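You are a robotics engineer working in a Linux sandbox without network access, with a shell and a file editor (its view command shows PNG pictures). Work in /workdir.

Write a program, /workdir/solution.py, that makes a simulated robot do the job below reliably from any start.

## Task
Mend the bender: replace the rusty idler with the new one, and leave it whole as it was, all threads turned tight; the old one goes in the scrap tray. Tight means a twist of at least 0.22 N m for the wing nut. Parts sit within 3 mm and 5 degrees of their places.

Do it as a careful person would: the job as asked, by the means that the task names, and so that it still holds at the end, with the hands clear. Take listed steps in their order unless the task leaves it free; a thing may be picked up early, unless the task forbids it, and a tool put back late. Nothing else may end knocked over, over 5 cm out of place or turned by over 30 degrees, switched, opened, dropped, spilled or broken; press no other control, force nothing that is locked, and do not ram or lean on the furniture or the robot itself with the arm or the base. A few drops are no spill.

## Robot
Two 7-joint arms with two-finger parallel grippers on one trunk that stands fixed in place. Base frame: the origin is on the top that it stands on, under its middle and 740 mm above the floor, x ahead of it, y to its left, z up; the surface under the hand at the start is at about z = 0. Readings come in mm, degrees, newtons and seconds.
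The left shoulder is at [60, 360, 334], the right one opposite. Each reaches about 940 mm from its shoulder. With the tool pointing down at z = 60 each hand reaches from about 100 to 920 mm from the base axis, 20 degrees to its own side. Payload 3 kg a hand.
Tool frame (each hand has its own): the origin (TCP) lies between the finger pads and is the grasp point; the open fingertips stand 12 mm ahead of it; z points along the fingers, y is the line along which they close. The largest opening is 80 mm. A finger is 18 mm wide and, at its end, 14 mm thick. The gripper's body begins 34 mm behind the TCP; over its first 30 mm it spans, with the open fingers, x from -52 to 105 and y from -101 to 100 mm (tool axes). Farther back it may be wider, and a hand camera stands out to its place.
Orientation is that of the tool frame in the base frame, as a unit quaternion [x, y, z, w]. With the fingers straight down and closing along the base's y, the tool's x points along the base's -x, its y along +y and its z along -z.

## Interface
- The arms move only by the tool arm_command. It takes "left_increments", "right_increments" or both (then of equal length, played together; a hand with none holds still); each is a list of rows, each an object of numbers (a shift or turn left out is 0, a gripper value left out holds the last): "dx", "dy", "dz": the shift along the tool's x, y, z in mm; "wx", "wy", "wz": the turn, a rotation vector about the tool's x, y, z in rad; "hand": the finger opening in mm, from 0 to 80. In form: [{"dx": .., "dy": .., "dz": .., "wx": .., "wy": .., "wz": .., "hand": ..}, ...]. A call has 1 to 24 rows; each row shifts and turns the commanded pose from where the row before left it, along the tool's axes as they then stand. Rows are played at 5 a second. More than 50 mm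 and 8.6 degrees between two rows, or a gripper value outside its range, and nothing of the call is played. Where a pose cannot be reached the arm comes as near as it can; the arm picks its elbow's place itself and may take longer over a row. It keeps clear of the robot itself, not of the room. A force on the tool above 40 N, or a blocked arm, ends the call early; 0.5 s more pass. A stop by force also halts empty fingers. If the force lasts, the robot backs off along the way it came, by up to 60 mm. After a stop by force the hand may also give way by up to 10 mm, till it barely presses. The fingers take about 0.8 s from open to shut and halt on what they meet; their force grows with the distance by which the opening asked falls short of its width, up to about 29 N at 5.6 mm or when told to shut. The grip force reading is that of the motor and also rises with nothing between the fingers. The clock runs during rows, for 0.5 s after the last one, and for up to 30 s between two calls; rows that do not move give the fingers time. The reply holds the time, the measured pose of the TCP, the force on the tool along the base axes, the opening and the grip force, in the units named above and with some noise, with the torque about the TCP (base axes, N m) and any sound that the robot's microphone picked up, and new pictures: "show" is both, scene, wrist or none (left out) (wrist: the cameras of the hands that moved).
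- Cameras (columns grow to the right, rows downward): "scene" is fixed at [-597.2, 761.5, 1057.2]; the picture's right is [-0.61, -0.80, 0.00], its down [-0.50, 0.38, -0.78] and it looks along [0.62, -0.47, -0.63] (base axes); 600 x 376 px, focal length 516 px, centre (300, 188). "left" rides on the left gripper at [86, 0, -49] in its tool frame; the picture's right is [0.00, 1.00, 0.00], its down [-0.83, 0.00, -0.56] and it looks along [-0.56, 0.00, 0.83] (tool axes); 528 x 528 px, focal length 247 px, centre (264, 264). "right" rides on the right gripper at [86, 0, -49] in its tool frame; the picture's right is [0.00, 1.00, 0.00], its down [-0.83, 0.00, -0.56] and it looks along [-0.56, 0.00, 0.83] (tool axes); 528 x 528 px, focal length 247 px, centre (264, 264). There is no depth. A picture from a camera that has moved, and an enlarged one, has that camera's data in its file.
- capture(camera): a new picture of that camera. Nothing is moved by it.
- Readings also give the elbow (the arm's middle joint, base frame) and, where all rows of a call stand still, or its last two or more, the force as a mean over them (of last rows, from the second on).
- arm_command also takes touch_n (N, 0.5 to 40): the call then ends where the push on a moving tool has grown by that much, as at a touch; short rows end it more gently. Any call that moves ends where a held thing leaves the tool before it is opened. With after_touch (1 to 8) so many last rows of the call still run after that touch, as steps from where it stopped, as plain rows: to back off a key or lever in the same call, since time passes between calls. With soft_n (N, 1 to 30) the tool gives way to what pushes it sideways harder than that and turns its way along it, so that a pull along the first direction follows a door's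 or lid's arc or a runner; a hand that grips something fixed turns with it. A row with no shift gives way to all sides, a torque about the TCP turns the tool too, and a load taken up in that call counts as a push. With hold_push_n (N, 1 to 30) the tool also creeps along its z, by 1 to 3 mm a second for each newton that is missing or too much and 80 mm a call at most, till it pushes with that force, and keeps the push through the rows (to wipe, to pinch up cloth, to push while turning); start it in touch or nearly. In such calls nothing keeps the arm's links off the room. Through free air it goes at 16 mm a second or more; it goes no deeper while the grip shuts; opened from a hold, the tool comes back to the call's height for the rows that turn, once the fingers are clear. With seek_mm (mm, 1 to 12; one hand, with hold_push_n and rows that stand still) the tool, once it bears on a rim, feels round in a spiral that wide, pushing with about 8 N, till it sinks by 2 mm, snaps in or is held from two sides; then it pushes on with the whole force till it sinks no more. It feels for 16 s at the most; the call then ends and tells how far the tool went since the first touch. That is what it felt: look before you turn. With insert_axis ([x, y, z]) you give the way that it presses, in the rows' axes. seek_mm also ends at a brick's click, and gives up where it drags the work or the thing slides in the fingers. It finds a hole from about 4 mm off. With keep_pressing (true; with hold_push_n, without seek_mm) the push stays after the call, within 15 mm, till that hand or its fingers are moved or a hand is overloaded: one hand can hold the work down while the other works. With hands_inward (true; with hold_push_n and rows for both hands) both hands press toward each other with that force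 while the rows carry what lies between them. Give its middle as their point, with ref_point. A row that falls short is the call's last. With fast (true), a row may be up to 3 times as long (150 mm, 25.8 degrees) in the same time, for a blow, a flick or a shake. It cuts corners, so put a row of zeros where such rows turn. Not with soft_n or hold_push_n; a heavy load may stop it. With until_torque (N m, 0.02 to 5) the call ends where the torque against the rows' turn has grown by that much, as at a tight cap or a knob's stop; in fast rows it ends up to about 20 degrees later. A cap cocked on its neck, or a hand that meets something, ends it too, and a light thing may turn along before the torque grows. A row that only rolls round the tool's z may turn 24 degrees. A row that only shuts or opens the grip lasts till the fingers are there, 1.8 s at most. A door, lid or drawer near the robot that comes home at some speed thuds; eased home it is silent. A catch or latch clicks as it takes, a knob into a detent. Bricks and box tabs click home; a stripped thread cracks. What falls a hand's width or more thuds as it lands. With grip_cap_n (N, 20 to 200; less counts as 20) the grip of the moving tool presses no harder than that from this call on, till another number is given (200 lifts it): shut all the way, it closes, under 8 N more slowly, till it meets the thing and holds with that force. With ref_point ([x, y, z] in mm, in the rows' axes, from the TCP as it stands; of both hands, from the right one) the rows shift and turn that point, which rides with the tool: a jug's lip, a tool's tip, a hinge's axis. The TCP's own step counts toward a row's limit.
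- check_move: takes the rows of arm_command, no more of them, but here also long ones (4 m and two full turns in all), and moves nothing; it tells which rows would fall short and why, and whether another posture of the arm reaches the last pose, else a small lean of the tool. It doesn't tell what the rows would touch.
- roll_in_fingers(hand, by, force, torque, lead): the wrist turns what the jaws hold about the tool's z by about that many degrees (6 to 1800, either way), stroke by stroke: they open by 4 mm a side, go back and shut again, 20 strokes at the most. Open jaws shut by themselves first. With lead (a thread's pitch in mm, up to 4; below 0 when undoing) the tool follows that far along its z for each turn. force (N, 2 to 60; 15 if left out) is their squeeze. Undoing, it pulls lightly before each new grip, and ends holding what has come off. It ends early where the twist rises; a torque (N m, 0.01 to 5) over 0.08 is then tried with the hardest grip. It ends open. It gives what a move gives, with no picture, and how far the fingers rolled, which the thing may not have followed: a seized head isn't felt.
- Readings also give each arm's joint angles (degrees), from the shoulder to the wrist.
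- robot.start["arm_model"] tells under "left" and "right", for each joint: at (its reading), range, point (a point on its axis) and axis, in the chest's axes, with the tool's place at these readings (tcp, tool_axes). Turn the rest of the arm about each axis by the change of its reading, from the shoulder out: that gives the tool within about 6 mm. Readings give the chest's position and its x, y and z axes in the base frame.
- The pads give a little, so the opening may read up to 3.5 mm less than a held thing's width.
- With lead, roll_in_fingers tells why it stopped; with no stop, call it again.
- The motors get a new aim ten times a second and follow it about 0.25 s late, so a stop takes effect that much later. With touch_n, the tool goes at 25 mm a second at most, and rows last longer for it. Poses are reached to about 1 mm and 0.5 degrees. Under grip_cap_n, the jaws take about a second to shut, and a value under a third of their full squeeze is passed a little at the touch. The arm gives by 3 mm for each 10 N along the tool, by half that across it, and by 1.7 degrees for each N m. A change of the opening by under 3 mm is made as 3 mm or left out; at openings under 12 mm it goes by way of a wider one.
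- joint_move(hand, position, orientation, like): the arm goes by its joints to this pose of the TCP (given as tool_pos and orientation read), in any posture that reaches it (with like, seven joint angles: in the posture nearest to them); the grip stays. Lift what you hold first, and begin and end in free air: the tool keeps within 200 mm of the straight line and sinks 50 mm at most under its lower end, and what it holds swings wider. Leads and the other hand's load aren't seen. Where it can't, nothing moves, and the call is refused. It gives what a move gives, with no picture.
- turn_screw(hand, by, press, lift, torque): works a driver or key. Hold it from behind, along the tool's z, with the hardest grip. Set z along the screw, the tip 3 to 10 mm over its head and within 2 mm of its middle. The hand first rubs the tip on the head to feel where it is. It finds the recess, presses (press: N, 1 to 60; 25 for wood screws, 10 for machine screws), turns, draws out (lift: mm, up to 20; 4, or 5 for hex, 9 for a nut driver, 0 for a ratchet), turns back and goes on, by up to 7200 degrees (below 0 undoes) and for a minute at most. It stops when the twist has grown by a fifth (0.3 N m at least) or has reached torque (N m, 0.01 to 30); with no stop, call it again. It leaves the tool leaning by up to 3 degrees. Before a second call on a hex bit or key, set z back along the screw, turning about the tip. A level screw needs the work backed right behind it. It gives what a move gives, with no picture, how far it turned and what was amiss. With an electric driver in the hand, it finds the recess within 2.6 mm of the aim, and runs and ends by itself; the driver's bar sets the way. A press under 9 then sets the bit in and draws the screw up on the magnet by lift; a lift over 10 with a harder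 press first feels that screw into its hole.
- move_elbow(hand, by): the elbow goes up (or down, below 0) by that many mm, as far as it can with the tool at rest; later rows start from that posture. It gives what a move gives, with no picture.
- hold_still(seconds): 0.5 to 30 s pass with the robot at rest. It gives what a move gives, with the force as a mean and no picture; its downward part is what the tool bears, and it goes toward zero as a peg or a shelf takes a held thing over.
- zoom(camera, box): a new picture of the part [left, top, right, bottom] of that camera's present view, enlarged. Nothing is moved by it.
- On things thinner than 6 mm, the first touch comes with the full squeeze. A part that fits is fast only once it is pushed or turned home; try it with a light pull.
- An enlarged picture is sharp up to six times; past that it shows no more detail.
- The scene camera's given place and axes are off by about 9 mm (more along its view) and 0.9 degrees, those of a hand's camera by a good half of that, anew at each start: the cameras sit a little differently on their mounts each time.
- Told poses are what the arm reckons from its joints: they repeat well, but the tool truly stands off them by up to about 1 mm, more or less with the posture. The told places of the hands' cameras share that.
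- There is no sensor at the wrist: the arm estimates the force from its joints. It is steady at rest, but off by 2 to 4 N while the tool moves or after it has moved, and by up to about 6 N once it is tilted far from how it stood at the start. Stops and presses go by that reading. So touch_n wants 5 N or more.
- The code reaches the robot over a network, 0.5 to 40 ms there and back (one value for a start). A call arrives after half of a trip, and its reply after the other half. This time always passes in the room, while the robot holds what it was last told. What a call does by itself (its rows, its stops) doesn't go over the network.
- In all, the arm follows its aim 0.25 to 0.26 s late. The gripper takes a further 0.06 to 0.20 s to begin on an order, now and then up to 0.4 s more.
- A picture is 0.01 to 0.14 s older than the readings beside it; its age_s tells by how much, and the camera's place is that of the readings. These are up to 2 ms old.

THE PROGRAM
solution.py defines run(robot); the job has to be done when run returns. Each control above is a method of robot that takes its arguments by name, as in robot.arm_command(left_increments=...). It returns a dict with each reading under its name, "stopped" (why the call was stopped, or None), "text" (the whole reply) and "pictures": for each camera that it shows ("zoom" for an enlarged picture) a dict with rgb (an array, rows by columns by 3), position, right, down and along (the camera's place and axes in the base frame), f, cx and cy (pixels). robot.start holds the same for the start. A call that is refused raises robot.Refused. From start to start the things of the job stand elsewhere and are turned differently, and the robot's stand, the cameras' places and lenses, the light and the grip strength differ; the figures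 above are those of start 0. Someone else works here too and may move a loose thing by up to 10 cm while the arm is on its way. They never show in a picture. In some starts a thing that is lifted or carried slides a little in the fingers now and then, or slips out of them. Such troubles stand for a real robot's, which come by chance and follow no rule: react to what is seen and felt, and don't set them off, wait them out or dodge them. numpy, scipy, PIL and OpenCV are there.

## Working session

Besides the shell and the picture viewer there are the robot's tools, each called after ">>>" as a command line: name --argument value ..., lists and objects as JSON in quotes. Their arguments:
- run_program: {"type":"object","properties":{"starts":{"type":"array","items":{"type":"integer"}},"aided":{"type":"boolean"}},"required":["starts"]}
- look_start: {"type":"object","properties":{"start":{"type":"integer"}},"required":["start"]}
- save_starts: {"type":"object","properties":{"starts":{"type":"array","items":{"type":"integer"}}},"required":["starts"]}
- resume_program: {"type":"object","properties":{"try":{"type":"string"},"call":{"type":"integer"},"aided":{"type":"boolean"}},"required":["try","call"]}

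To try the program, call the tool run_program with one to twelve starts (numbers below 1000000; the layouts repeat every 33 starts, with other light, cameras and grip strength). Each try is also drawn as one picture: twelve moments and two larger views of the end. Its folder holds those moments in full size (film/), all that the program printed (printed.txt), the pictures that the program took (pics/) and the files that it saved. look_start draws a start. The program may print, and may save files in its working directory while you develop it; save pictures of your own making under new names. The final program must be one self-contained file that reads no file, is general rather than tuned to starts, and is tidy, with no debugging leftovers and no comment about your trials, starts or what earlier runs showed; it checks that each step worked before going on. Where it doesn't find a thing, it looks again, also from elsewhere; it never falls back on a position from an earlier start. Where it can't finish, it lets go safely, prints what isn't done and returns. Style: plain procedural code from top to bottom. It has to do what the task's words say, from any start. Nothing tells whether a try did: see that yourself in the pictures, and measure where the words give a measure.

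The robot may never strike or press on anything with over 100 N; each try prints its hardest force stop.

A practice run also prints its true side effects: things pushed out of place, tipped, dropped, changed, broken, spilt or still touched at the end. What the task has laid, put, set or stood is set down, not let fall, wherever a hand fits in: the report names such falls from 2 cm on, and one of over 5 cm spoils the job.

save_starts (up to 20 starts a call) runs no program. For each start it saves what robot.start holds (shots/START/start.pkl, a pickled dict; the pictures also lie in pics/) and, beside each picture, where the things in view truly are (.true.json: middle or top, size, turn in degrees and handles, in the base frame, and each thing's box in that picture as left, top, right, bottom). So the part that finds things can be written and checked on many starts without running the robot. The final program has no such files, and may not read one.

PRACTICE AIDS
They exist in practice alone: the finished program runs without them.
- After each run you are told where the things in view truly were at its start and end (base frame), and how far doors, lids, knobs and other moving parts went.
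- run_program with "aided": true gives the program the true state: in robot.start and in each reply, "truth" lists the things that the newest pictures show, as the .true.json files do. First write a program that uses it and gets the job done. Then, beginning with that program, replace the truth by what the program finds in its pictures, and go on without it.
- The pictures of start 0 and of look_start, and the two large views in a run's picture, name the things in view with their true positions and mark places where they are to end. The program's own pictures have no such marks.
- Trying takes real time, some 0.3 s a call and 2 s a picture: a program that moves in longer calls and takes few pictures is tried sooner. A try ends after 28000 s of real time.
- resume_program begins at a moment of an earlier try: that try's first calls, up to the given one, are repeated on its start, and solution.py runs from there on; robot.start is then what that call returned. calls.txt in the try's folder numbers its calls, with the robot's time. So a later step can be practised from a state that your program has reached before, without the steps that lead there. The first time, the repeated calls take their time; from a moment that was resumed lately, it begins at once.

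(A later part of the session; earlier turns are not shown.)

```bash
cd /workdir && cat src/50_run.py src/dev.py; cat t_probe.py; cat t_job.py
```

```text
# ---------------------------------------------------------------- the job

def pick_up(name, targets, grips, give=0):
    """Take a part with one of the grips that also serves at one of the targets; False if there is none."""
    grip = choose_grip(name, targets, grips, give)
    if grip:
        log('grip', grip['hand'], grip['pose'], [grip[k] for k in ('opening', 'height', 'short', 'aside')])
        take(grip)
        lift_out()
    return bool(grip)


def handy_spots(name, tilt=0):
    """Free spots from which the right hand can take a part again with room to spare."""
    heights = height_maps(name)[1:]
    grip, spots = grips_for(name, "right", [tilt])[0], free_spots(name)
    return list(islice((spot for spot in spots if any(put_poses(grip, [spot], heights))), 40)) or spots


def keep_room(name):
    """Keep a spot free for a big part, so that the small ones do not take it."""
    for spot in handy_spots(name)[:1]:
        state["kept"][name] = spot


def relay(name, tilt):
    """Move a part that stands awkwardly to a handy spot, by any hold of either hand. False if none reaches it."""
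    spots, changes = handy_spots(name, tilt), [{}, *SPARE_HOLDS[kind_of(name)]]
    tilts = sorted(range(-35, 61, 5), key=abs)
    untwist()
    if places[name][1] > 150 and not is_seated(name):
        stand_aside(places[name])
    for give, hand in product((0, LEAFLET_GIVE), ("right", "left")):
        targets = spots if hand == "right" else sorted(spots, key=lambda spot: abs(spot[1] - 100))
        if (hand == "right" or travel("right", RIGHT_ASIDE)) and pick_up(name, targets, grips_for(name, hand, tilts, changes), give):
            set_down(goals_for(targets))
            stand_aside(seats["far nut"])
            return True
    return False


def dig_out(name):
    """Stand a part on a free spot by any pinch; if none reaches it, move the nearest other part away."""
    if not stand_up(name):
        movable = state["parked"] - {name, "rusty idler"} | ({"crank"} if name == "cap" else set())
        gaps = {other: np.linalg.norm(middle_at(other, places[other]) - middle_at(name, places[name])) - radius_of(kind_of(other))
                for other in movable}
        if min(gaps.values(), default=99) > 70 or not relay(min(gaps, key=gaps.get), 0):
            state["failed poses"].clear()
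            miss(name, f"no grip reaches the {name}")


def fetch(name, targets, tilts=PLAIN_TILTS):
    """Take a part with a grip that serves at one of the targets, by way of a handier spot if need be."""
    for _ in range(3):
        untwist()
        if pick_up(name, targets, grips_for(name, "right", tilts)):
            return
        if not relay(name, tilts[0]) and not is_seated(name):
            dig_out(name)
            raise Setback(f"the {name} was hard to get at")
    raise Setback(f"no grip reaches the {name}")


def park(name):
    spots = [state["kept"].pop(name)] if name in state["kept"] else []
    spots += handy_spots(name, state["swing"][name][0] if name in state["swing"] else 0)
    if all(np.linalg.norm(places[name][:3] - spot[:3]) > 12 for spot in spots):
        fetch(name, spots)
        set_down(goals_for(spots))


def park_nut(name):
    if is_seated(name):
        reach_nut(name)
        spots = handy_spots(name, state["swing"][name][0])
        unscrew(name)
        lift_out()
        set_down(goals_for(spots))
    else:
        park(name)


def in_tray(name):
    tray = places["tray"]
    return np.all(np.abs(turned(places[name][:2] - tray[:2], -tray[3])) < [45, 65]) and places[name][2] < 10


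def scrap(name):
    tray = places["tray"]
    targets = [standing(name, *tray[:2] + turned([x, y], tray[3]), 4) for x in (15, 26, 0) for y in (20, 40, 0, -20)]
    tilts = (*PLAIN_TILTS, 32)
    if not in_tray(name):
        fetch(name, targets, tilts)
    elif not (is_upright(name) and pick_up(name, targets, grips_for(name, "right", tilts))):
        if stand_up(name):
            raise Setback(f"the {name} lay askew in the tray")
        return
    set_down(goals_for(targets))
    places["tray"], score = refine([photograph("right")], "tray", tray, 10)
    log('tray', places["tray"] - tray, '%.2f' % score)
    if score < 0.15 or not in_tray(name):
        raise Setback("the tray is not where it was")


def fit(name):
    fetch(name, [seats[name]])
    slide_on(seats[name])
    if name == "cap":
        press_home()
    let_go(seats[name].copy())


def fit_crank(name):
    """Put the crank on its shaft, and turn it to where it pointed before."""
    seat = seats[name]
    if not is_seated(name) or places[name][2] > seat[2]:
        fit(name)
    for _ in range(3):
        guesses = np.array([shifted(seat, yaw=yaw) for yaw in range(-180, 180)])
        scores = match(views_of(places["bender"]), name, guesses, GRAINS[name])
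        places[name] = guesses[scores.argmax()]
        log('crank', places[name] - seat, '%.2f' % scores.max())
        if scores.max() < 0.15:
            miss(name, "the crank is not on its shaft")
        if abs(places[name][3] - seat[3]) < 2.5:
            return
        grip = choose_grip(name, [], grips_for(name, "right", PLAIN_TILTS))
        if not grip:
            break
        take(grip)
        guarded("right", shifted(here("right"), yaw=seat[3] - places[name][3]), degrees=4)
        let_go(seat.copy())
    raise Setback("the crank does not point where it did")


def fit_cap(name):
    """Press the cap on; a crank that had to make way for it goes on again first."""
    if not is_seated("crank"):
        park(name)
        if not persist(fit_crank, "crank"):
            raise Setback("the crank is not on its shaft")
    fit(name)


def fit_nut(name):
    if is_seated(name):
        reach_nut(name)
    else:
        fetch(name, [], [state["swing"][name][0]])
        start_thread(name)
    tighten(name)


def free_hands():
    """After a setback: lay a held part on the bench, open the fingers and back away."""
    for _ in range(3):
        try:
            if state["held"]:
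                lift_out()
                set_down(loose_goals([here(state["held"]["hand"])[4]]))
        except Setback as setback:
            print(setback)
            log('SETBACK freeing', setback)
    grip, state["held"] = state["held"], None
    if grip:
        move(grip["hand"], shifted(here(grip["hand"]), z=5 - here(grip["hand"])[2]), mm=4, touch_n=8)
        places[grip["name"]] = np.r_[here(grip["hand"])[:2], 0, places[grip["name"]][3:]]
    for hand in SHOULDERS:
        if clearance(height_map(), hand_points(60), [here(hand)]) < 55:
            spread(hand, float(np.clip(reading(hand, "width") + 12, 52, 72)))
            move(hand, *backed_off(here(hand), 30), touch_n=20)


def recover(name):
    """After a setback: look the bench over anew, find a part that is loose or has gone astray, and stand it up."""
    stand_aside(seats["far nut"])
    untwist()
    map_bench(overview())
    for _ in range(6):
        if name in state["astray"] or not is_seated(name):
            search(name)
        if is_upright(name) or (name == "rusty idler" and in_tray(name)):
            return
        dig_out(name)
    raise Setback(f"the {name} does not stay upright")


def persist(step, *names):
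    """Do a step of the job, picking up again after setbacks. True once it is done."""
    for attempt in range(10):
        try:
            if attempt and names:
                recover(*names)
            step(*names)
            state["failed poses"].clear()
            state["ruled out"].clear()
            state["clutter"] = False
            return True
        except (Setback, state["robot"].Refused) as setback:
            print(setback)
            log('SETBACK', setback)
            rep('right')
            free_hands()
    return False


STEPS = [
    ("take off the cap", park, "cap"), ("take off the crank", park, "crank"),
    ("undo the near wing nut", park_nut, "near nut"), ("undo the far wing nut", park_nut, "far nut"),
    ("take off the top plate", park, "plate"), ("put the rusty idler in the scrap tray", scrap, "rusty idler"),
    ("fit the new idler", fit, "new idler"), ("fit the top plate", fit, "plate"),
    ("tighten the far wing nut", fit_nut, "far nut"), ("tighten the near wing nut", fit_nut, "near nut"),
    ("fit the crank", fit_crank, "crank"), ("press on the cap", fit_cap, "cap"),
]


def begin(robot):
    places.clear()
    seats.clear()
    state.update({"robot": robot, "reply": robot.start, "yaw": {hand: 0 for hand in SHOULDERS}, "held": None,
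                  "last sound": "", "clutter": False, "wood": {}, "mount": {hand: np.zeros(6) for hand in SHOULDERS}, "bench end": 750,
                  "room": np.full(MAP_SIZE, np.inf),
                  "swing": {}, "kept": {}, "parked": set(), "astray": set(), "failed poses": [], "ruled out": []})


def run(robot):
    begin(robot)
    to_do = list(STEPS)
    if persist(survey):
        keep_room("plate")
        while to_do and persist(*to_do[0][1:]):
            del to_do[0]
    persist(overview)
    print("Not done: " + "; ".join(step[0] for step in to_do) if to_do else "The bender is mended.")

# ---- dev
np.set_printoptions(precision=1,suppress=True,linewidth=200)
import json,time as _t
def log(*a):
    with open('log.txt','a') as f: print(*a,file=f)
def rep(hand,tag=''):
    r=state['reply']
    extra=[l[:110] for l in r['text'].split('\n') if not l.startswith(('time','left','right','chest','head pan','stopped','stops so far','truth'))]
    log(tag,'%.0f'%r['time'],here(hand),'F',*r[hand+'_wrist_force'],'Tz',r[hand+'_torque'][2],'w',r[hand+'_width'],[round(v) for v in r[hand+'_joint angles']],'STOP '+str(r['stopped'])[8:80] if r['stopped'] else '',extra or '')
class Counted:
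    def __init__(s,r,n=0): s.r=r;s.n=n;s.start=r.start;s.Refused=r.Refused
    def __getattr__(s,k):
        f=getattr(s.r,k)
        def g(**kw):
            s.n+=1;held=state.get('held');r=None
            if k=='arm_command' and held and DROP and state['tag'] in DROPS and not kw.get('hold_push_n') and state['drops'].get((state['tag'],state['step']),0)<MAXDROP:
                key=held['hand']+'_increments';rows=kw[key]
                hit=[i for i in range(len(rows)) if RNG.random()<DROP*(2.5 if kind_of(held['name']) in('plate','nut') else 1)*(0.3 if abs(rows[i].get('dx',0))+abs(rows[i].get('dy',0))+abs(rows[i].get('dz',0))<5 else 1)]
                if hit and 'hand' not in rows[0]:
                    i=hit[0];rows=rows[:i+2];rows[i]=dict(rows[i],hand=held['width']+9);f(**dict(kw,**{key:rows}));s.n+=1
                    r=f(**{key:[{'hand':0}]});r['stopped']='dropped for practice';k2=(state['tag'],state['step']);state['drops'][k2]=state['drops'].get(k2,0)+1
                    log('DROP',held['name'],r[held['hand']+'_tool_pos'])
            if r is None: r=f(**kw)
            if k=='capture' and r.get('truth'): TRUTH[:]=r['truth']
            if k=='capture':
                h=kw['camera'];q=state['reply']
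                with open('truth.jsonl','a') as o: o.write(json.dumps(dict(tag=state.get('tag',''),time=q['time'],truth=r.get('truth'),tcp=q[h+'_tool_pos'],quat=q[h+'_orientation'],width=q[h+'_width'],mount=list(state['mount'][h]),places={k:list(v) for k,v in places.items()}))+'\n')
            return r
        return g
MAXDROP=1;TRUTH=[];RNG=np.random.default_rng()
def true_of(name): return [([round(v) for v in t['centre']],round(t['yaw']),t['tilt']) for t in TRUTH if t['name']==TN[name]]
def dump(i):
    import pickle
    d=dict(i=i,call=state['robot'].n,places=places,seats=seats,state={k:v for k,v in state.items() if k not in('robot',)})
    d['state']['reply']={k:v for k,v in state['reply'].items() if k not in('pictures','truth')}
    d['model']={k:state['robot'].start[k] for k in('arm_model','chest position')}
    pickle.dump(d,open('state_%02d.pkl'%i,'wb'))
def restore(robot,blob):
    import pickle,base64,zlib
    d=pickle.loads(zlib.decompress(base64.b64decode(blob)))
    state['clutter']=False;state.update(d['state']);places.update(d['places']);seats.update(d['seats']);state['robot']=Counted(robot,d['call'])
    robot.start.update(d['model'])
    return d['i']
def true_place(t):
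    c=np.array(t['centre'],float);yaw=t['yaw'];z=t['foot_top_z'][0]
    if t['name']=='top plate': return np.r_[c[:2]+turned([14,0],yaw+90),z,yaw+90,0,0]
    if t['name']=='crank': return np.r_[c[:2]-turned([42.9 if z<5 else 38.5,0],yaw),z,yaw,0,8*(z<5)]
    if t['name'] in('scrap tray','leaflet'): return np.r_[c[:2],0,yaw+90,0,0]
    return np.r_[c[:2],z,yaw,0,0]
TN={'cap':'shaft cap','crank':'crank','plate':'top plate','near nut':'wing nut','far nut':'wing nut','new idler':'idler','rusty idler':'rusty idler'}
def run(robot):
    try: run0(robot)
    except Exception as e:
        import traceback;log(traceback.format_exc());print('CRASH',repr(e)[:100])
def run0(robot):
    if BLOB: first=restore(robot,BLOB)
    else:
        first=0;begin(Counted(robot))
        if not persist(survey): return
        keep_room("plate")
        log('== surveyed',state['reply']['time'],{k:v for k,v in places.items() if k in('crank','new idler','tray','leaflet')},state['bench end'])
    for i,(text,step,name) in enumerate(STEPS):
        if i<first: continue
        dump(i);t0=_t.process_time();state['tag']=name;state['step']=i;state.setdefault('drops',{})
        if i>=LAST: return
        if 'hook' in globals(): hook(i)
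        if not persist(step,name): print('Not done:',text);break
        log('== done',i,text,'cpu %.1f'%(_t.process_time()-t0),'t',state['reply']['time'])
    else: dump(12);print('all done')
    persist(overview)
DROP=0;DROPS=()
def nut_yaw(name):
    r=state['robot'].capture(camera='right')
    c=[t for t in r['truth'] if t['name']=='wing nut' and np.linalg.norm(np.array(t['centre'][:2])-seats[name][:2])<8]
    return c[0]['yaw'] if c else np.nan
def probe(name):
    reach_nut(name);swing=state['swing'][name]
    y0=nut_yaw(name)
    for _ in range(3):
        hub=grasp_nut(name,swing[2],swing[1]);seen=[]
        log('PROBE start',name,hub,'%.1f'%wrap(nut_yaw(name)-y0))
        while here('right')[3]>swing[1]+3:
            move('right',shifted(here('right'),yaw=-3),degrees=1.5)
            d=wrap(nut_yaw(name)-y0);seen.append('%.1f/%.2f'%(d,reading('right','torque')[2]))
            if d<-1.2 or len(seen)>16: break
        loaded=reading('right','torque')[2];play('right',[{'hand':52}])
        log('PROBE',name,'moved %.1f twist %.2f'%(d,loaded-reading('right','torque')[2]),' '.join(seen[-7:]))
        if d<-1.2: break
        spread('right',52);places[name][3]=y0
    spread('right',52)
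    if swing[0] > 20: move("right", np.r_[here("right")[:3] + [0, 0, 2], swing[2] - 6, swing[0]], degrees=7)
    follow("right", backed_off(here("right"), 20))
def hook(i):
    if i in(9,10): persist(probe,'far nut' if i==9 else 'near nut')
DROP=0;DROPS=()
```

```bash
cd /workdir && cat show.sh; ls runs | grep ^052; d=runs/052_start257; ls $d; grep -n "STOP\|SETBACK\|upend" $d/log.txt | cut -c1-260; grep -n -i "force\|stop" $d/calls.txt | head -20
```

```text
#!/bin/bash
# show.sh run pattern B A max
grep -v "  chk \|posture unsafe" /workdir/runs/$1/log.txt | grep -B${3:-4} -A${4:-4} -m${5:-6} -E "${2:-SETBACK}" | sed -E 's/np.float64//g; s/  +/ /g; s/\[ /[/g' | cut -c1-${W:-175}
052_start234
052_start235
052_start237
052_start243
052_start244
052_start245
052_start249
052_start250
052_start256
052_start257
052_start258
052_start263
calls.txt
film
film.png
log.txt
pics
printed.txt
solution.py
state_00.pkl
state_01.pkl
state_02.pkl
state_03.pkl
state_04.pkl
state_05.pkl
state_06.pkl
state_07.pkl
state_08.pkl
state_09.pkl
state_10.pkl
state_11.pkl
state_12.pkl
truth.jsonl
130:SETBACK the near nut is not between the fingers
137:upend near nut [201.8 -68.6  17.  189.3 -30. ] end [55 45 35] opening 47
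138:SETBACK the fingers did not close on the near nut
152:upend near nut [190.2 -62.7  14.2 222.9  -5. ] end [55] opening 47
179:upend near nut [ 365.4 -463.3   11.    67.8  -30. ] end [55 45 35] opening 54
287: turned 1072 [169.9 193.   72.8 140.1   0. ] F -2.2 -0.6 -0.8 Tz -0.19 w 15.7 [76, 26, 2, 124, -2, 30, -60] STOP in row 7 (right hand): the force on the tool passed its limit at 60 N (t 
290: seek 1084 [171.3 192.8  72.2 179.8  -0. ] F -0.5 1.6 0.4 Tz -0.05 w 15.4 [67, 27, 11, 124, -10, 29, -94] STOP in row 4 (right hand): it sank and bears again, or is held from two side ['the right tool went since the first touch: [0.0, 0.0, -0.2]']
340:stroke -62 52.9 1279 [170.1 192.1  64.7  82.1  -0.1] F -0.1 0.7 0.7 Tz -0.21 w 38.5 [74, 28, 4, 124, -4, 28, -1] STOP in row 17 (right hand): the torque grew by the amount asked; the command 
344:stroke -41 52.9 1288 [170.2 192.6  64.7 138.4  -0.1] F -2.1 -0.5 0.7 Tz -0.4 w 15.7 [62, 29, 15, 123, -14, 30, -50] STOP in row 12 (right hand): the torque grew by the amount asked; the command 
364:stroke -105 58.6 1369 [170.1   9.4  70.   97.5  -0. ] F 0.3 -0.1 1.0 Tz -0.29 w 15.7 [42, 9, 28, 158, -14, 15, -14] STOP in row 14 (right hand): the held thing left the tool; the commanded pose 
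365:stroke -64 58.3 1374 [170.7   9.   70.1  34.    0. ] F 0.7 0.6 -0.1 Tz -0.07 w 15.7 [53, 8, 18, 158, -10, 14, 46] STOP in row 16 (right hand): the torque grew by the amount asked; the command 
379:stroke -105 55.4 1433 [170.    8.8  66.5  97.4  -0.3] F -0.3 0.0 0.5 Tz -0.21 w 16.1 [39, 10, 29, 158, -19, 14, -10] STOP in row 14 (right hand): the held thing left the tool; the commanded pose 
393:stroke -32 53.0 1497 [170.2   8.5  64.1 118.   -0.1] F -1.6 1.4 1.0 Tz -0.07 w 38.5 [36, 11, 32, 157, -24, 14, -28] STOP in row 10 (right hand): the torque grew by the amount asked; the command 
397:stroke -67 52.8 1508 [170.6   8.4  64.8 135.1   0.5] F -1.8 -1.1 -1.4 Tz -0.16 w 15.7 [31, 12, 36, 157, -26, 16, -43] STOP in row 18 (right hand): the torque grew by the amount asked; the command 
412:  grasp -19 1568 [170.7   8.8  64.4 182.4   0.1] F -1.3 0.4 0.4 Tz -0.18 w 15.7 [78, 9, -4, 158, 2, 13, -111] STOP in row 1 (right hand): the force on the tool passed its limit at 40 N (t 
422: seek 1631 [187.  100.6  77.5  -0.3  -0.1] F -0.2 1.3 0.8 Tz -0.19 w 25.9 [99, 17, -22, 142, 18, 21, 61] STOP in row 4 (right hand): it sank and bears again, or is held from two side ['the right tool went since the first touch: [-1.0, -1.0, -21.7]']
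```

```bash
cd /workdir && for s in 234 257; do echo == $s; grep -n -B8 -A3 "PROBE start" runs/052_start$s/log.txt | cut -c1-200 | tail -32; done; cat runs/052_start257/calls.txt | head -5
```

```text
== 234
938-   twist 0.56 True
939-== done 8 tighten the far wing nut cpu 1.0 t 1556.1
940- swing 1557 [150.1 217.7 151.  -38.7  31.7] F 0.4 2.1 -3.9 Tz 0.13 w 52.2 [64, 18, 14, 126, 50, 32, 72]  
941- swing 1558 [150.1 218.1 151.1 -38.6  31.7] F -0.5 0.2 -4.1 Tz 0.05 w 52.2 [73, 18, 4, 125, 54, 34, 70]  
942- swing 1561 [150.  217.3 148.  -38.6  31.6] F 0.1 0.8 -4.2 Tz 0.11 w 52.2 [58, 19, 20, 126, 48, 30, 74]  
943- swing 1562 [150.1 217.4 148.1 -38.6  31.6] F 0.3 0.2 -3.0 Tz -0.1 w 52.2 [45, 21, 33, 127, 40, 27, 78]  
944-range [ 32.  -94.6 -32.6]
945-  grasp -19 1569 [118.6 243.   64.9 -33.7  32.2] F -1.8 -1.8 -3.9 Tz 0.04 w 15.8 [50, 36, 32, 120, 37, 21, 75]  
946:PROBE start far nut True 0.0
947-PROBE far nut moved -2.0 twist 0.77 0.0/0.17 0.0/0.42 0.0/0.23 0.0/0.31 0.0/0.32 -1.0/0.73 -2.0/1.05
948- swing 1588 [150.  218.3 150.7 -38.6  31.7] F 0.2 0.1 -4.2 Tz 0.02 w 51.7 [58, 19, 20, 126, 48, 31, 74]  
949- swing 1589 [149.6 218.  150.4 -38.6  31.7] F 0.6 1.2 -3.3 Tz 0.14 w 51.7 [72, 18, 5, 126, 54, 34, 70]  
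--
1018-stroke -7 52.8 1846 [119.4  58.5  65.8 179.5   0. ] F 1.2 0.4 -5.6 Tz 0.56 w 15.8 [52, 14, 26, 151, -20, 18, -83]  
1019-   twist 0.68 True
1020-== done 9 tighten the near wing nut cpu 3.4 t 1848.0
1021- swing 1849 [119.5  58.2 160.7 178.6   0.1] F 1.4 0.4 -4.8 Tz -0.06 w 51.8 [54, -5, 28, 152, 4, 32, -100]  
1022- swing 1850 [119.5  58.2 160.6 178.6  -0. ] F 2.8 -0.5 -3.5 Tz -0.03 w 51.8 [63, -4, 20, 152, 3, 32, -99]  
1023- swing 1851 [119.5  58.2 160.6 178.6  -0. ] F 2.3 1.4 -3.2 Tz -0.01 w 51.8 [72, -4, 10, 152, 1, 32, -98]  
1024-range [  0.  140.9 264.9]
1025-  grasp 81 1862 [119.4  59.2  65.3 259.4   0.1] F -0.3 -4.1 -0.4 Tz 0.02 w 15.7 [74, 13, 7, 151, -6, 16, -173]  
1026:PROBE start near nut True 16.0
1027-PROBE near nut moved 14.0 twist 0.18 14.0/0.21 14.0/0.11 14.0/0.01 14.0/0.22 14.0/0.26 14.0/0.28 14.0/0.31
1028-  grasp -20 1883 [119.8  59.   64.6 233.2   0.1] F 3.5 -1.4 -4.3 Tz -0.06 w 15.3 [75, 13, 6, 151, -4, 16, -148]  
1029:PROBE start near nut True 14.0
1030-PROBE near nut moved 4.0 twist 0.42 14.0/0.40 14.0/0.32 14.0/0.42 11.0/0.37 9.0/0.32 6.0/0.36 4.0/0.50
1031-  grasp -20 1904 [120.1  59.6  64.6 233.    0.1] F 0.1 -1.1 -2.7 Tz 0.0 w 15.7 [71, 13, 10, 151, -7, 16, -146]  
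1032:PROBE start near nut True 4.0
1033-PROBE near nut moved 3.0 twist 0.46 3.0/0.36 3.0/0.19 3.0/0.16 3.0/0.17 3.0/0.13 3.0/0.07 3.0/0.49
1034-grip right [390.9  46.1  11.7  45.    8. ] [54, 10, 0, 0]
1035-look crank [389.9  45.1   0.   45.    0.    8. ] [-0.4  0.1  0.  -0.3  0.   0. ] 0.66
== 257
342-   twist 0.34 False
343-  grasp -20 1284 [171.4 192.7  64.4 179.7   0.2] F 0.4 -3.4 0.3 Tz -0.12 w 15.7 [56, 30, 22, 123, -22, 31, -86]  
344-stroke -41 52.9 1288 [170.2 192.6  64.7 138.4  -0.1] F -2.1 -0.5 0.7 Tz -0.4 w 15.7 [62, 29, 15, 123, -14, 30, -50] STOP in row 12 (right hand): the torque grew by the amount asked; the command 
345-stroke -7 52.8 1289 [170.2 192.6  64.7 131.6  -0.1] F 1.0 1.3 -0.3 Tz 0.18 w 15.7 [64, 28, 14, 124, -14, 30, -44]  
346-   twist 0.53 True
347-== done 8 tighten the far wing nut cpu 0.6 t 1291.6
348-range [  0.   63.6 185.6]
349-  grasp -20 1301 [170.3 192.7  65.  132.1   0. ] F -2.1 -2.3 1.1 Tz 0.17 w 15.7 [66, 28, 12, 124, -11, 29, -46]  
350:PROBE start far nut True 0.0
351-PROBE far nut moved -2.0 twist 0.52 -2.0/0.48
352-grip right [ 362.1 -266.8   12.   -16.6    0. ] [52, 12, 0, 0]
353-look near nut [ 362.1 -266.8    0.   178.4    0.     0. ] [0.4 0.  0.  0.8 0.  0. ] 0.61
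--
399-   twist 0.59 True
400-== done 9 tighten the near wing nut cpu 0.8 t 1512.0
401- swing 1513 [170.7   8.1 159.2 127.3   0.2] F -1.1 -0.1 1.3 Tz -0.17 w 52.1 [43, -11, 32, 158, 11, 32, -62]  
402- swing 1514 [170.8   8.  159.3 127.3   0.2] F -0.9 0.8 1.0 Tz -0.19 w 52.1 [57, -10, 17, 159, 6, 31, -58]  
403- swing 1516 [170.7   8.  159.3 127.3   0.2] F -0.8 1.2 0.3 Tz -0.12 w 52.1 [67, -10, 6, 159, 2, 31, -55]  
404- swing 1516 [170.8   8.1 159.3 127.3   0.1] F -1.0 1.1 0.8 Tz -0.14 w 52.1 [71, -10, 2, 159, 0, 31, -54]  
405-range [  0.   34.3 202.3]
406-  grasp -80 1526 [170.8   8.9  64.5 202.1  -0.1] F -1.1 -2.8 0.8 Tz -0.26 w 15.7 [75, 9, -2, 158, 2, 13, -130]  
407:PROBE start near nut True 7.0
408-PROBE near nut moved 7.0 twist 0.16 7.0/-0.01 7.0/0.00 7.0/-0.09 7.0/-0.01 7.0/0.01 7.0/0.05 7.0/0.03
409-  grasp -19 1547 [171.7   8.5  64.5 182.3   0.1] F -0.9 -0.8 1.3 Tz -0.29 w 15.7 [79, 9, -5, 158, 3, 13, -111]  
410:PROBE start near nut True 7.0
411-PROBE near nut moved 3.0 twist 0.42 7.0/-0.04 7.0/-0.23 7.0/-0.06 7.0/-0.01 7.0/0.13 6.0/0.22 3.0/0.26
412-  grasp -19 1568 [170.7   8.8  64.4 182.4   0.1] F -1.3 0.4 0.4 Tz -0.18 w 15.7 [78, 9, -4, 158, 2, 13, -111] STOP in row 1 (right hand): the force on the tool passed its limit at 40 N (t 
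413:PROBE start near nut True 3.0
414-PROBE near nut moved 3.0 twist 0.55 3.0/0.06 3.0/-0.06 3.0/0.00 3.0/-0.01 3.0/-0.08 3.0/-0.12 3.0/0.38
415-grip right [451.3 -89.7  11.7   0.    8. ] [54, 10, 0, 0]
416-look crank [449.9 -89.7   0.    0.    0.    8. ] [0.2 0.  0.  1.1 0.  0. ] 0.68
1 1.1 s arm_command
2 2.1 s arm_command
3 2.1 s check_move
4 5.4 s arm_command
5 5.5 s check_move
```

```bash
cd /workdir && sed -n 120,186p runs/052_start257/log.txt | grep -v "  chk " | cut -c1-190; echo ....; sed -n 278,300p runs/052_start257/log.txt | cut -c1-230
```

```text
stroke 168 59.3 289 [168.4   7.9  70.9 202.6  -0.1] F -11.2 -6.4 7.7 Tz -0.09 w 38.1 [33, 9, 36, 158, -20, 15, -114]  
  grasp 20 293 [170.2   9.8  70.5  90.    0.2] F -3.5 0.3 2.1 Tz -0.07 w 15.7 [52, 8, 19, 158, -11, 15, -8]  
stroke 112 59.7 297 [169.1   8.3  71.1 202.1   0. ] F -6.1 -5.5 4.2 Tz -0.13 w 15.7 [32, 10, 36, 158, -21, 16, -113]  
  pull 0.1 298 [169.1   8.3  71.2 202.3  -0.3] F -4.9 0.9 -11.5 Tz -0.1 w 15.7 [32, 10, 37, 158, -21, 16, -114]  
  grasp 8 304 [171.1   9.   72.1  34.2  -0.4] F 0.2 0.3 0.4 Tz -0.3 w 15.4 [59, 7, 13, 158, -7, 14, 44]  
stroke 168 60.3 309 [169.3   8.4  72.7 202.5  -0. ] F -3.5 -3.9 7.2 Tz -0.13 w 15.4 [31, 9, 38, 158, -21, 16, -114]  
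  pull 0.0 310 [169.4   8.3  72.7 202.4  -0.2] F -2.4 2.1 -9.5 Tz -0.09 w 15.4 [31, 9, 38, 158, -21, 16, -114]  
  grasp -4 316 [171.8   9.6  72.2  34.1  -0.2] F 1.0 -0.3 2.3 Tz 0.05 w 15.7 [58, 8, 14, 158, -8, 15, 45]  
stroke 168 60.9 321 [168.8   8.1  72.8 202.5  -0.4] F -6.2 -5.2 3.2 Tz -0.1 w 15.7 [29, 10, 39, 158, -21, 16, -114]  
  pull 1.9 322 [169.3   8.4  74.7 202.6  -0.4] F -1.6 -1.0 -1.2 Tz -0.12 w 15.7 [28, 9, 40, 158, -20, 16, -115]  
SETBACK the near nut is not between the fingers
 328 [171.2   9.1  72.5  34.   -0. ] F -0.5 0.2 0.4 Tz -0.08 w 0.0 [56, 8, 15, 158, -9, 15, 46]  
   on seat [171.2   9.7  57.  154.    0.    0. ] 0.03
   hint [200.4 -70.4   8.2] 0.31
   fit near nut up/free 0.34 sc 0.92
   close 3 [200.4 -70.4   8.2] [201.3 -68.6   8. ] 0.92 slope 91
search near nut [ 171.2    9.7   60.9 2358.6    0.     0. ] 3 [189.9 -70.5   0.    5.5  80.9  93.8] TRUE [([170, 192, 65], -90, 0), ([200, -70, 8], 99, 90)]
upend near nut [201.8 -68.6  17.  189.3 -30. ] end [55 45 35] opening 47
SETBACK the fingers did not close on the near nut
 419 [202.  -68.9  16.8 189.3 -29.9] F -1.1 0.4 1.6 Tz 0.01 w 0.0 [89, 22, -29, 150, 51, 45, -176]  
 swing 426 [235.2 -63.  104.5 189.2 -29.9] F -0.2 -0.4 0.8 Tz -0.18 w 51.8 [72, 5, -20, 150, 28, 52, -160]  
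 swing 427 [234.9 -63.2 104.  189.2 -29.9] F 0.0 0.4 1.3 Tz -0.18 w 51.8 [63, 5, -12, 150, 27, 52, -159]  
 swing 428 [234.9 -63.3 104.  189.2 -29.9] F 0.2 1.3 0.6 Tz -0.13 w 51.8 [52, 4, -1, 150, 26, 51, -159]  
 swing 438 [ 329.7 -120.2  400.4    0.1   25. ] F 0.0 0.6 -0.2 Tz -0.14 w 79.8 [18, -22, 13, 128, 17, 96, 28]  
 swing 439 [ 329.7 -120.   400.4    0.1   25. ] F 0.9 0.2 0.6 Tz -0.27 w 79.8 [33, -22, 1, 129, 14, 94, 32]  
   on seat [171.2   9.7  57.   88.    0.    0. ] 0.03
   hint [189.8 -64.4   8.2] 0.35
 swing 490 [149.3 -46.5 195.2 -23.8  15.1] F 0.8 0.8 0.3 Tz -0.13 w 79.8 [62, -27, 8, 167, 29, 42, 71]  
 swing 490 [149.2 -46.3 195.3 -23.8  15.1] F -0.1 0.9 0.2 Tz -0.21 w 79.8 [68, -27, 1, 167, 24, 41, 74]  
   fit near nut up/free 0.36 sc 0.93
   close 3 [189.8 -64.4   8.2] [189.9 -63.    8.2] 0.93 slope 89
search near nut [189.9 -70.5   0.    5.5  80.9  93.8] 3 [ 181.4  -70.9    0.  -141.2   77.5  -85.8] TRUE [([170, 192, 65], -90, 0), ([188, -64, 8], 133, 90)]
upend near nut [190.2 -62.7  14.2 222.9  -5. ] end [55] opening 47
took near nut 517 [190.7 -62.3  14.5 222.7  -4.9] F 0.9 0.4 2.7 Tz -0.03 w 15.7 [103, 19, -24, 159, 54, 13, -197]  
 lifted 520 [190.8 -63.5  44.5 222.7  -4.9] F -0.6 -0.2 -0.8 Tz -0.15 w 15.7 [111, 11, -36, 163, 37, 15, -184]  
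set near nut gap 4.9 537 [ 361.2 -434.6   23.3   80.8   55. ] F -1.0 2.1 4.4 Tz 0.19 w 15.7 [96, 66, -54, 156, 34, 32, -77]  
 swing 548 [ 362.3 -454.5  195.3  -89.    15. ] F 0.9 0.0 -0.1 Tz -0.11 w 79.4 [81, 80, -108, 157, 73, 102, 12]  
untwist 557 [442.   96.4 327.1  94.8  -0.2] F -0.7 -0.3 0.2 Tz -0.21 w 79.4 [121, 44, -89, 105, 45, 79, -74]  
   stage 557.6 [120.7  36.9 -85.3 105.6  37.9  76.8 -68.2] [-0.5 -3.4  2.2  0.3 -3.4 -1.9  2.1]
   stage 558.5 [120.7  29.7 -81.7 106.2  30.5  75.  -62.4] [ 0.1  0.2 -0.1  0.  -0.1 -0.1  0. ]
   stage 559.5 [120.7  22.4 -78.  106.8  23.   73.2 -56.6] [-2.4 -2.9  3.7  0.  -3.  -0.8  2.1]
   stage 560.3 [120.7  15.2 -74.4 107.4  15.5  71.3 -50.8] [-1.3 -0.5  1.6 -0.2 -0.7  0.2  0.8]
   stage 561.2 [120.7   8.  -70.7 108.    8.1  69.5 -45. ] [ 0.   0.5 -0.2 -0.3  0.4  0.3 -0.1]
posture 561 [405.1  99.2 371.6  92.1   0.2] F -0.7 -0.1 -1.1 Tz -0.1 w 79.4 [121, 8, -71, 108, 8, 70, -45]  
   stage 562.5 [106.6   8.4 -56.7 107.8   6.8  68.6 -45.1] [-3.7 -0.4  3.9 -0.3 -0.7  0.4  0.4]
   stage 563.6 [ 92.4   8.3 -42.5 107.8   5.1  67.5 -45.1] [-3.7 -0.6  3.9  0.2 -0.7 -0.2  0.5]
   stage 564.6 [ 78.3   8.2 -28.4 107.9   3.4  66.3 -45. ] [-0.6 -0.2  0.7  0.1 -0.1 -0.2  0. ]
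   stage 565.8 [ 64.1   8.1 -14.2 107.9   1.7  65.2 -45. ] [-1.5 -0.2  1.7  0.3 -0.4 -0.3  0.3]
   stage 566.8 [ 50.   8.   0. 108.   0.  64. -45.] [-1.1 -0.1  1.2  0.1 -0.3 -0.2  0.4]
posture 567 [442.4  96.  327.1  94.8   0. ] F 0.2 -0.6 0.3 Tz -0.07 w 79.4 [49, 8, 1, 108, 0, 64, -45]  
 swing 572 [ 381.7 -435.2  195.3    1.3   15.3] F 0.0 -0.5 -0.8 Tz -0.11 w 79.4 [-3, -17, -9, 156, -7, 56, -8]  
 swing 573 [ 381.8 -435.2  195.3    1.2   15.3] F 0.2 0.2 -0.6 Tz -0.13 w 79.4 [-11, -17, -1, 156, -4, 56, -10]  
   on seat None 0.00
   hint [ 364.1 -463.5    8.2] 0.42
   fit near nut up/free 0.35 sc 0.92
   close 3 [ 364.1 -463.5    8.2] [ 365.6 -462.8    8. ] 0.92 slope 92
search near nut [ 361.2 -434.6    0.     0.     0.     0. ] 3 [ 370.  -452.2    0.    60.8  -76.4  -97.2] TRUE [([170, 192, 65], -90, 0), ([363, -462, 8], -21, 90)]
upend near nut [ 365.4 -463.3   11.    67.8  -30. ] end [55 45 35] opening 54
took near nut 627 [ 365.7 -463.7   11.2   67.4  -30.2] F 1.5 -1.0 1.2 Tz -0.06 w 37.8 [27, 27, -48, 155, 88, 50, -170]  
 lifted 629 [ 366.4 -463.2   27.7   67.4  -30.2] F 0.0 -0.7 -0.9 Tz -0.29 w 37.8 [29, 23, -51, 156, 84, 48, -167]  
 swing 630 [ 366.5 -463.5   27.7   67.5  -30. ] F 0.5 -1.0 0.7 Tz -0.11 w 37.8 [12, 17, -36, 157, 80, 41, -166]  
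 swing 632 [ 366.5 -462.9   27.9   67.4  -30.1] F 0.8 -1.3 -0.5 Tz -0.27 w 37.8 [-4, 15, -20, 157, 77, 36, -165]  
 swing 633 [ 366.3 -463.1   27.5   67.5  -30. ] F 0.6 -2.2 -0.5 Tz -0.08 w 37.8 [-20, 14, -5, 157, 74, 33, -164]  
set near nut gap -1.7 645 [ 359.7 -270.9   12.4  -78.3   54.8] F 0.1 -0.6 3.3 Tz -0.09 w 37.8 [22, 28, -26, 150, 77, 68, 2]  
 swing 649 [ 370.3 -322.2   80.7  -78.    54.7] F 0.2 -1.6 0.9 Tz -0.1 w 54.9 [4, 14, -19, 152, 57, 66, 13]  
....
took plate 1034 [345.2 -44.1  17.2  89.8  -0. ] F -1.2 -0.1 0.3 Tz -0.22 w 26.6 [51, 22, -2, 149, 5, 9, -46]  
 lifted 1036 [344.9 -43.5  33.1  89.8  -0.1] F -1.3 -0.5 -6.7 Tz -0.1 w 26.6 [52, 19, -3, 150, 4, 11, -45]  
slide plate gap -0.2 1046 [187.  102.4  63.8  90.2  -0.1] F -2.5 3.4 -1.2 Tz -0.08 w 26.6 [71, 18, 3, 141, -2, 21, -14]  
== done 7 fit the top plate cpu 0.3 t 1049.4
grip right [240.5 -75.4  12.  107.4   0. ] [52, 12, 0, 0]
look far nut [240.5 -75.4   0.  122.4   0.    0. ] [  1.3  -0.9   0.  -11.1   0.    0. ] 0.62
took far nut 1057 [240.5 -75.9  12.   96.6   0. ] F -0.7 -0.3 -0.1 Tz -0.16 w 15.7 [59, 17, 0, 164, 4, -1, -42]  
 lifted 1060 [240.5 -75.5  29.   96.6   0.6] F -0.3 0.1 -1.4 Tz -0.13 w 15.7 [64, 13, -4, 164, 9, 3, -45]  
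nut on gap 0.7 1071 [171.7 194.3  73.7 179.9   0.1] F 0.5 1.4 4.3 Tz -0.15 w 15.7 [70, 27, 8, 124, -8, 30, -96]  
 turned 1072 [169.9 193.   72.8 140.1   0. ] F -2.2 -0.6 -0.8 Tz -0.19 w 15.7 [76, 26, 2, 124, -2, 30, -60] STOP in row 7 (right hand): the force on the tool passed its limit at 60 N (t 
  pull 6.7 1074 [171.7 194.   79.5 140.1  -0. ] F -0.1 -0.1 -0.3 Tz -0.12 w 15.7 [76, 26, 2, 124, -2, 30, -60]  
nut on gap -0.7 1079 [171.4 192.7  72.3 179.8  -0.1] F -0.8 -4.1 3.3 Tz 0.0 w 15.4 [67, 27, 11, 124, -9, 30, -95]  
 seek 1084 [171.3 192.8  72.2 179.8  -0. ] F -0.5 1.6 0.4 Tz -0.05 w 15.4 [67, 27, 11, 124, -10, 29, -94] STOP in row 4 (right hand): it sank and bears again, or is held from two side ['the right tool went since the first touch: [
 turned 1088 [170.  191.5  71.6  63.8  -0. ] F -2.9 -3.8 0.8 Tz -0.15 w 15.4 [89, 27, -10, 124, 9, 30, 9]  
  pull 0.1 1089 [170.  191.5  71.7  63.8   0.2] F -2.1 2.8 -13.6 Tz -0.18 w 15.4 [89, 27, -10, 124, 9, 30, 9]  
  grasp 80 1095 [171.1 192.8  71.5 178.6  -0.1] F -1.5 -3.5 1.4 Tz -0.1 w 15.7 [66, 27, 12, 124, -11, 30, -92]  
stroke -115 59.5 1099 [170.1 191.9  71.1  63.6   0.2] F -2.2 -5.1 -0.4 Tz -0.17 w 15.7 [89, 27, -10, 124, 9, 30, 8]  
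  grasp 81 1104 [171.6 192.7  70.7 183.7   0.2] F -0.6 -4.2 1.7 Tz -0.31 w 38.5 [64, 28, 14, 124, -13, 30, -96]  
stroke -120 59.1 1108 [169.9 191.5  70.3  63.8   0.1] F -2.5 -8.3 1.9 Tz -0.27 w 38.5 [88, 27, -9, 124, 9, 30, 9]  
  grasp -20 1112 [170.4 192.5  70.6 164.9   0.1] F -1.3 -4.7 1.6 Tz -0.17 w 15.7 [68, 27, 10, 124, -9, 30, -80]  
stroke -101 58.7 1115 [170.3 192.3  70.3  63.6   0. ] F -1.3 -6.7 -0.4 Tz -0.1 w 15.7 [88, 27, -8, 124, 8, 29, 9]  
  grasp 80 1120 [170.1 193.   70.6 142.9   0.1] F -2.7 -2.4 1.7 Tz -0.24 w 38.5 [72, 27, 6, 124, -6, 29, -60]  
stroke -80 58.4 1123 [170.6 193.1  70.3  63.3  -0. ] F -3.9 -2.4 1.3 Tz -0.04 w 38.5 [87, 27, -8, 124, 7, 30, 10]  
```

```bash
cd /workdir && grep -h "  pull " runs/05[012]_start*/log.txt runs/047_start*/log.txt | awk '{print $2}' | sort -n | uniq -c | tr '\n' ';'; echo; grep -H "  pull " runs/05[012]_start*/log.txt runs/047_start*/log.txt | awk '$3>0.9 && $3<3' | sed -E 's/  +/ /g' | cut -c1-170 | head -60
```

```text
      1 -0.1;    112 -0.0;    121 0.0;    121 0.1;      5 0.2;      1 0.3;      1 0.4;      2 0.5;      1 0.6;      1 1.9;      1 2.6;      2 2.7;      1 2.8;      3 2.9;      3 3.0;      3 3.1;      7 3.2;      6 3.3;      9 3.4;     14 3.5;      7 3.6;     15 3.7;      6 3.8;      4 3.9;      1 4.0;      2 4.1;      3 4.2;      4 4.3;      1 4.5;      1 4.6;      2 4.8;      1 6.7;
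runs/050_start247/log.txt: pull 2.8 308 [121.1 57.2 75.5 264.7 0.2] F -1.2 -0.8 0.4 Tz 0.05 w 15.7 [22, 20, 53, 149, -41, 24, -154] 
runs/050_start248/log.txt: pull 2.6 524 [169.7 90.6 75.7 205.5 -0.1] F -0.1 -0.2 -3.1 Tz -0.04 w 15.6 [42, 18, 31, 143, -23, 23, -113] 
runs/051_start236/log.txt: pull 2.7 339 [120.1 56.6 75.6 264.8 -0.2] F 0.4 -1.2 0.3 Tz -0.08 w 15.6 [35, 15, 42, 151, -28, 21, -162] 
runs/052_start235/log.txt: pull 2.7 506 [167.8 192.9 75.9 184. -0.1] F -0.4 0.7 0.1 Tz -0.09 w 15.8 [52, 29, 26, 123, -23, 32, -89] 
runs/052_start245/log.txt: pull 2.9 356 [122.2 56.9 76. 264.3 0.2] F -0.4 -1.6 -1.1 Tz -0.07 w 15.7 [29, 16, 46, 150, -33, 21, -159] 
runs/052_start257/log.txt: pull 1.9 322 [169.3 8.4 74.7 202.6 -0.4] F -1.6 -1.0 -1.2 Tz -0.12 w 15.7 [28, 9, 40, 158, -20, 16, -115] 
runs/047_start232/log.txt: pull 2.9 298 [119.4 57.9 76.4 265.1 -0.1] F 0.2 -1.0 -2.2 Tz -0.09 w 15.7 [47, 12, 31, 151, -20, 19, -168] 
runs/047_start240/log.txt: pull 2.9 652 [120.7 243.6 75.7 -26.8 32.1] F 0.5 -0.6 -1.6 Tz -0.06 w 16.0 [50, 35, 30, 119, 33, 27, 72] 
```

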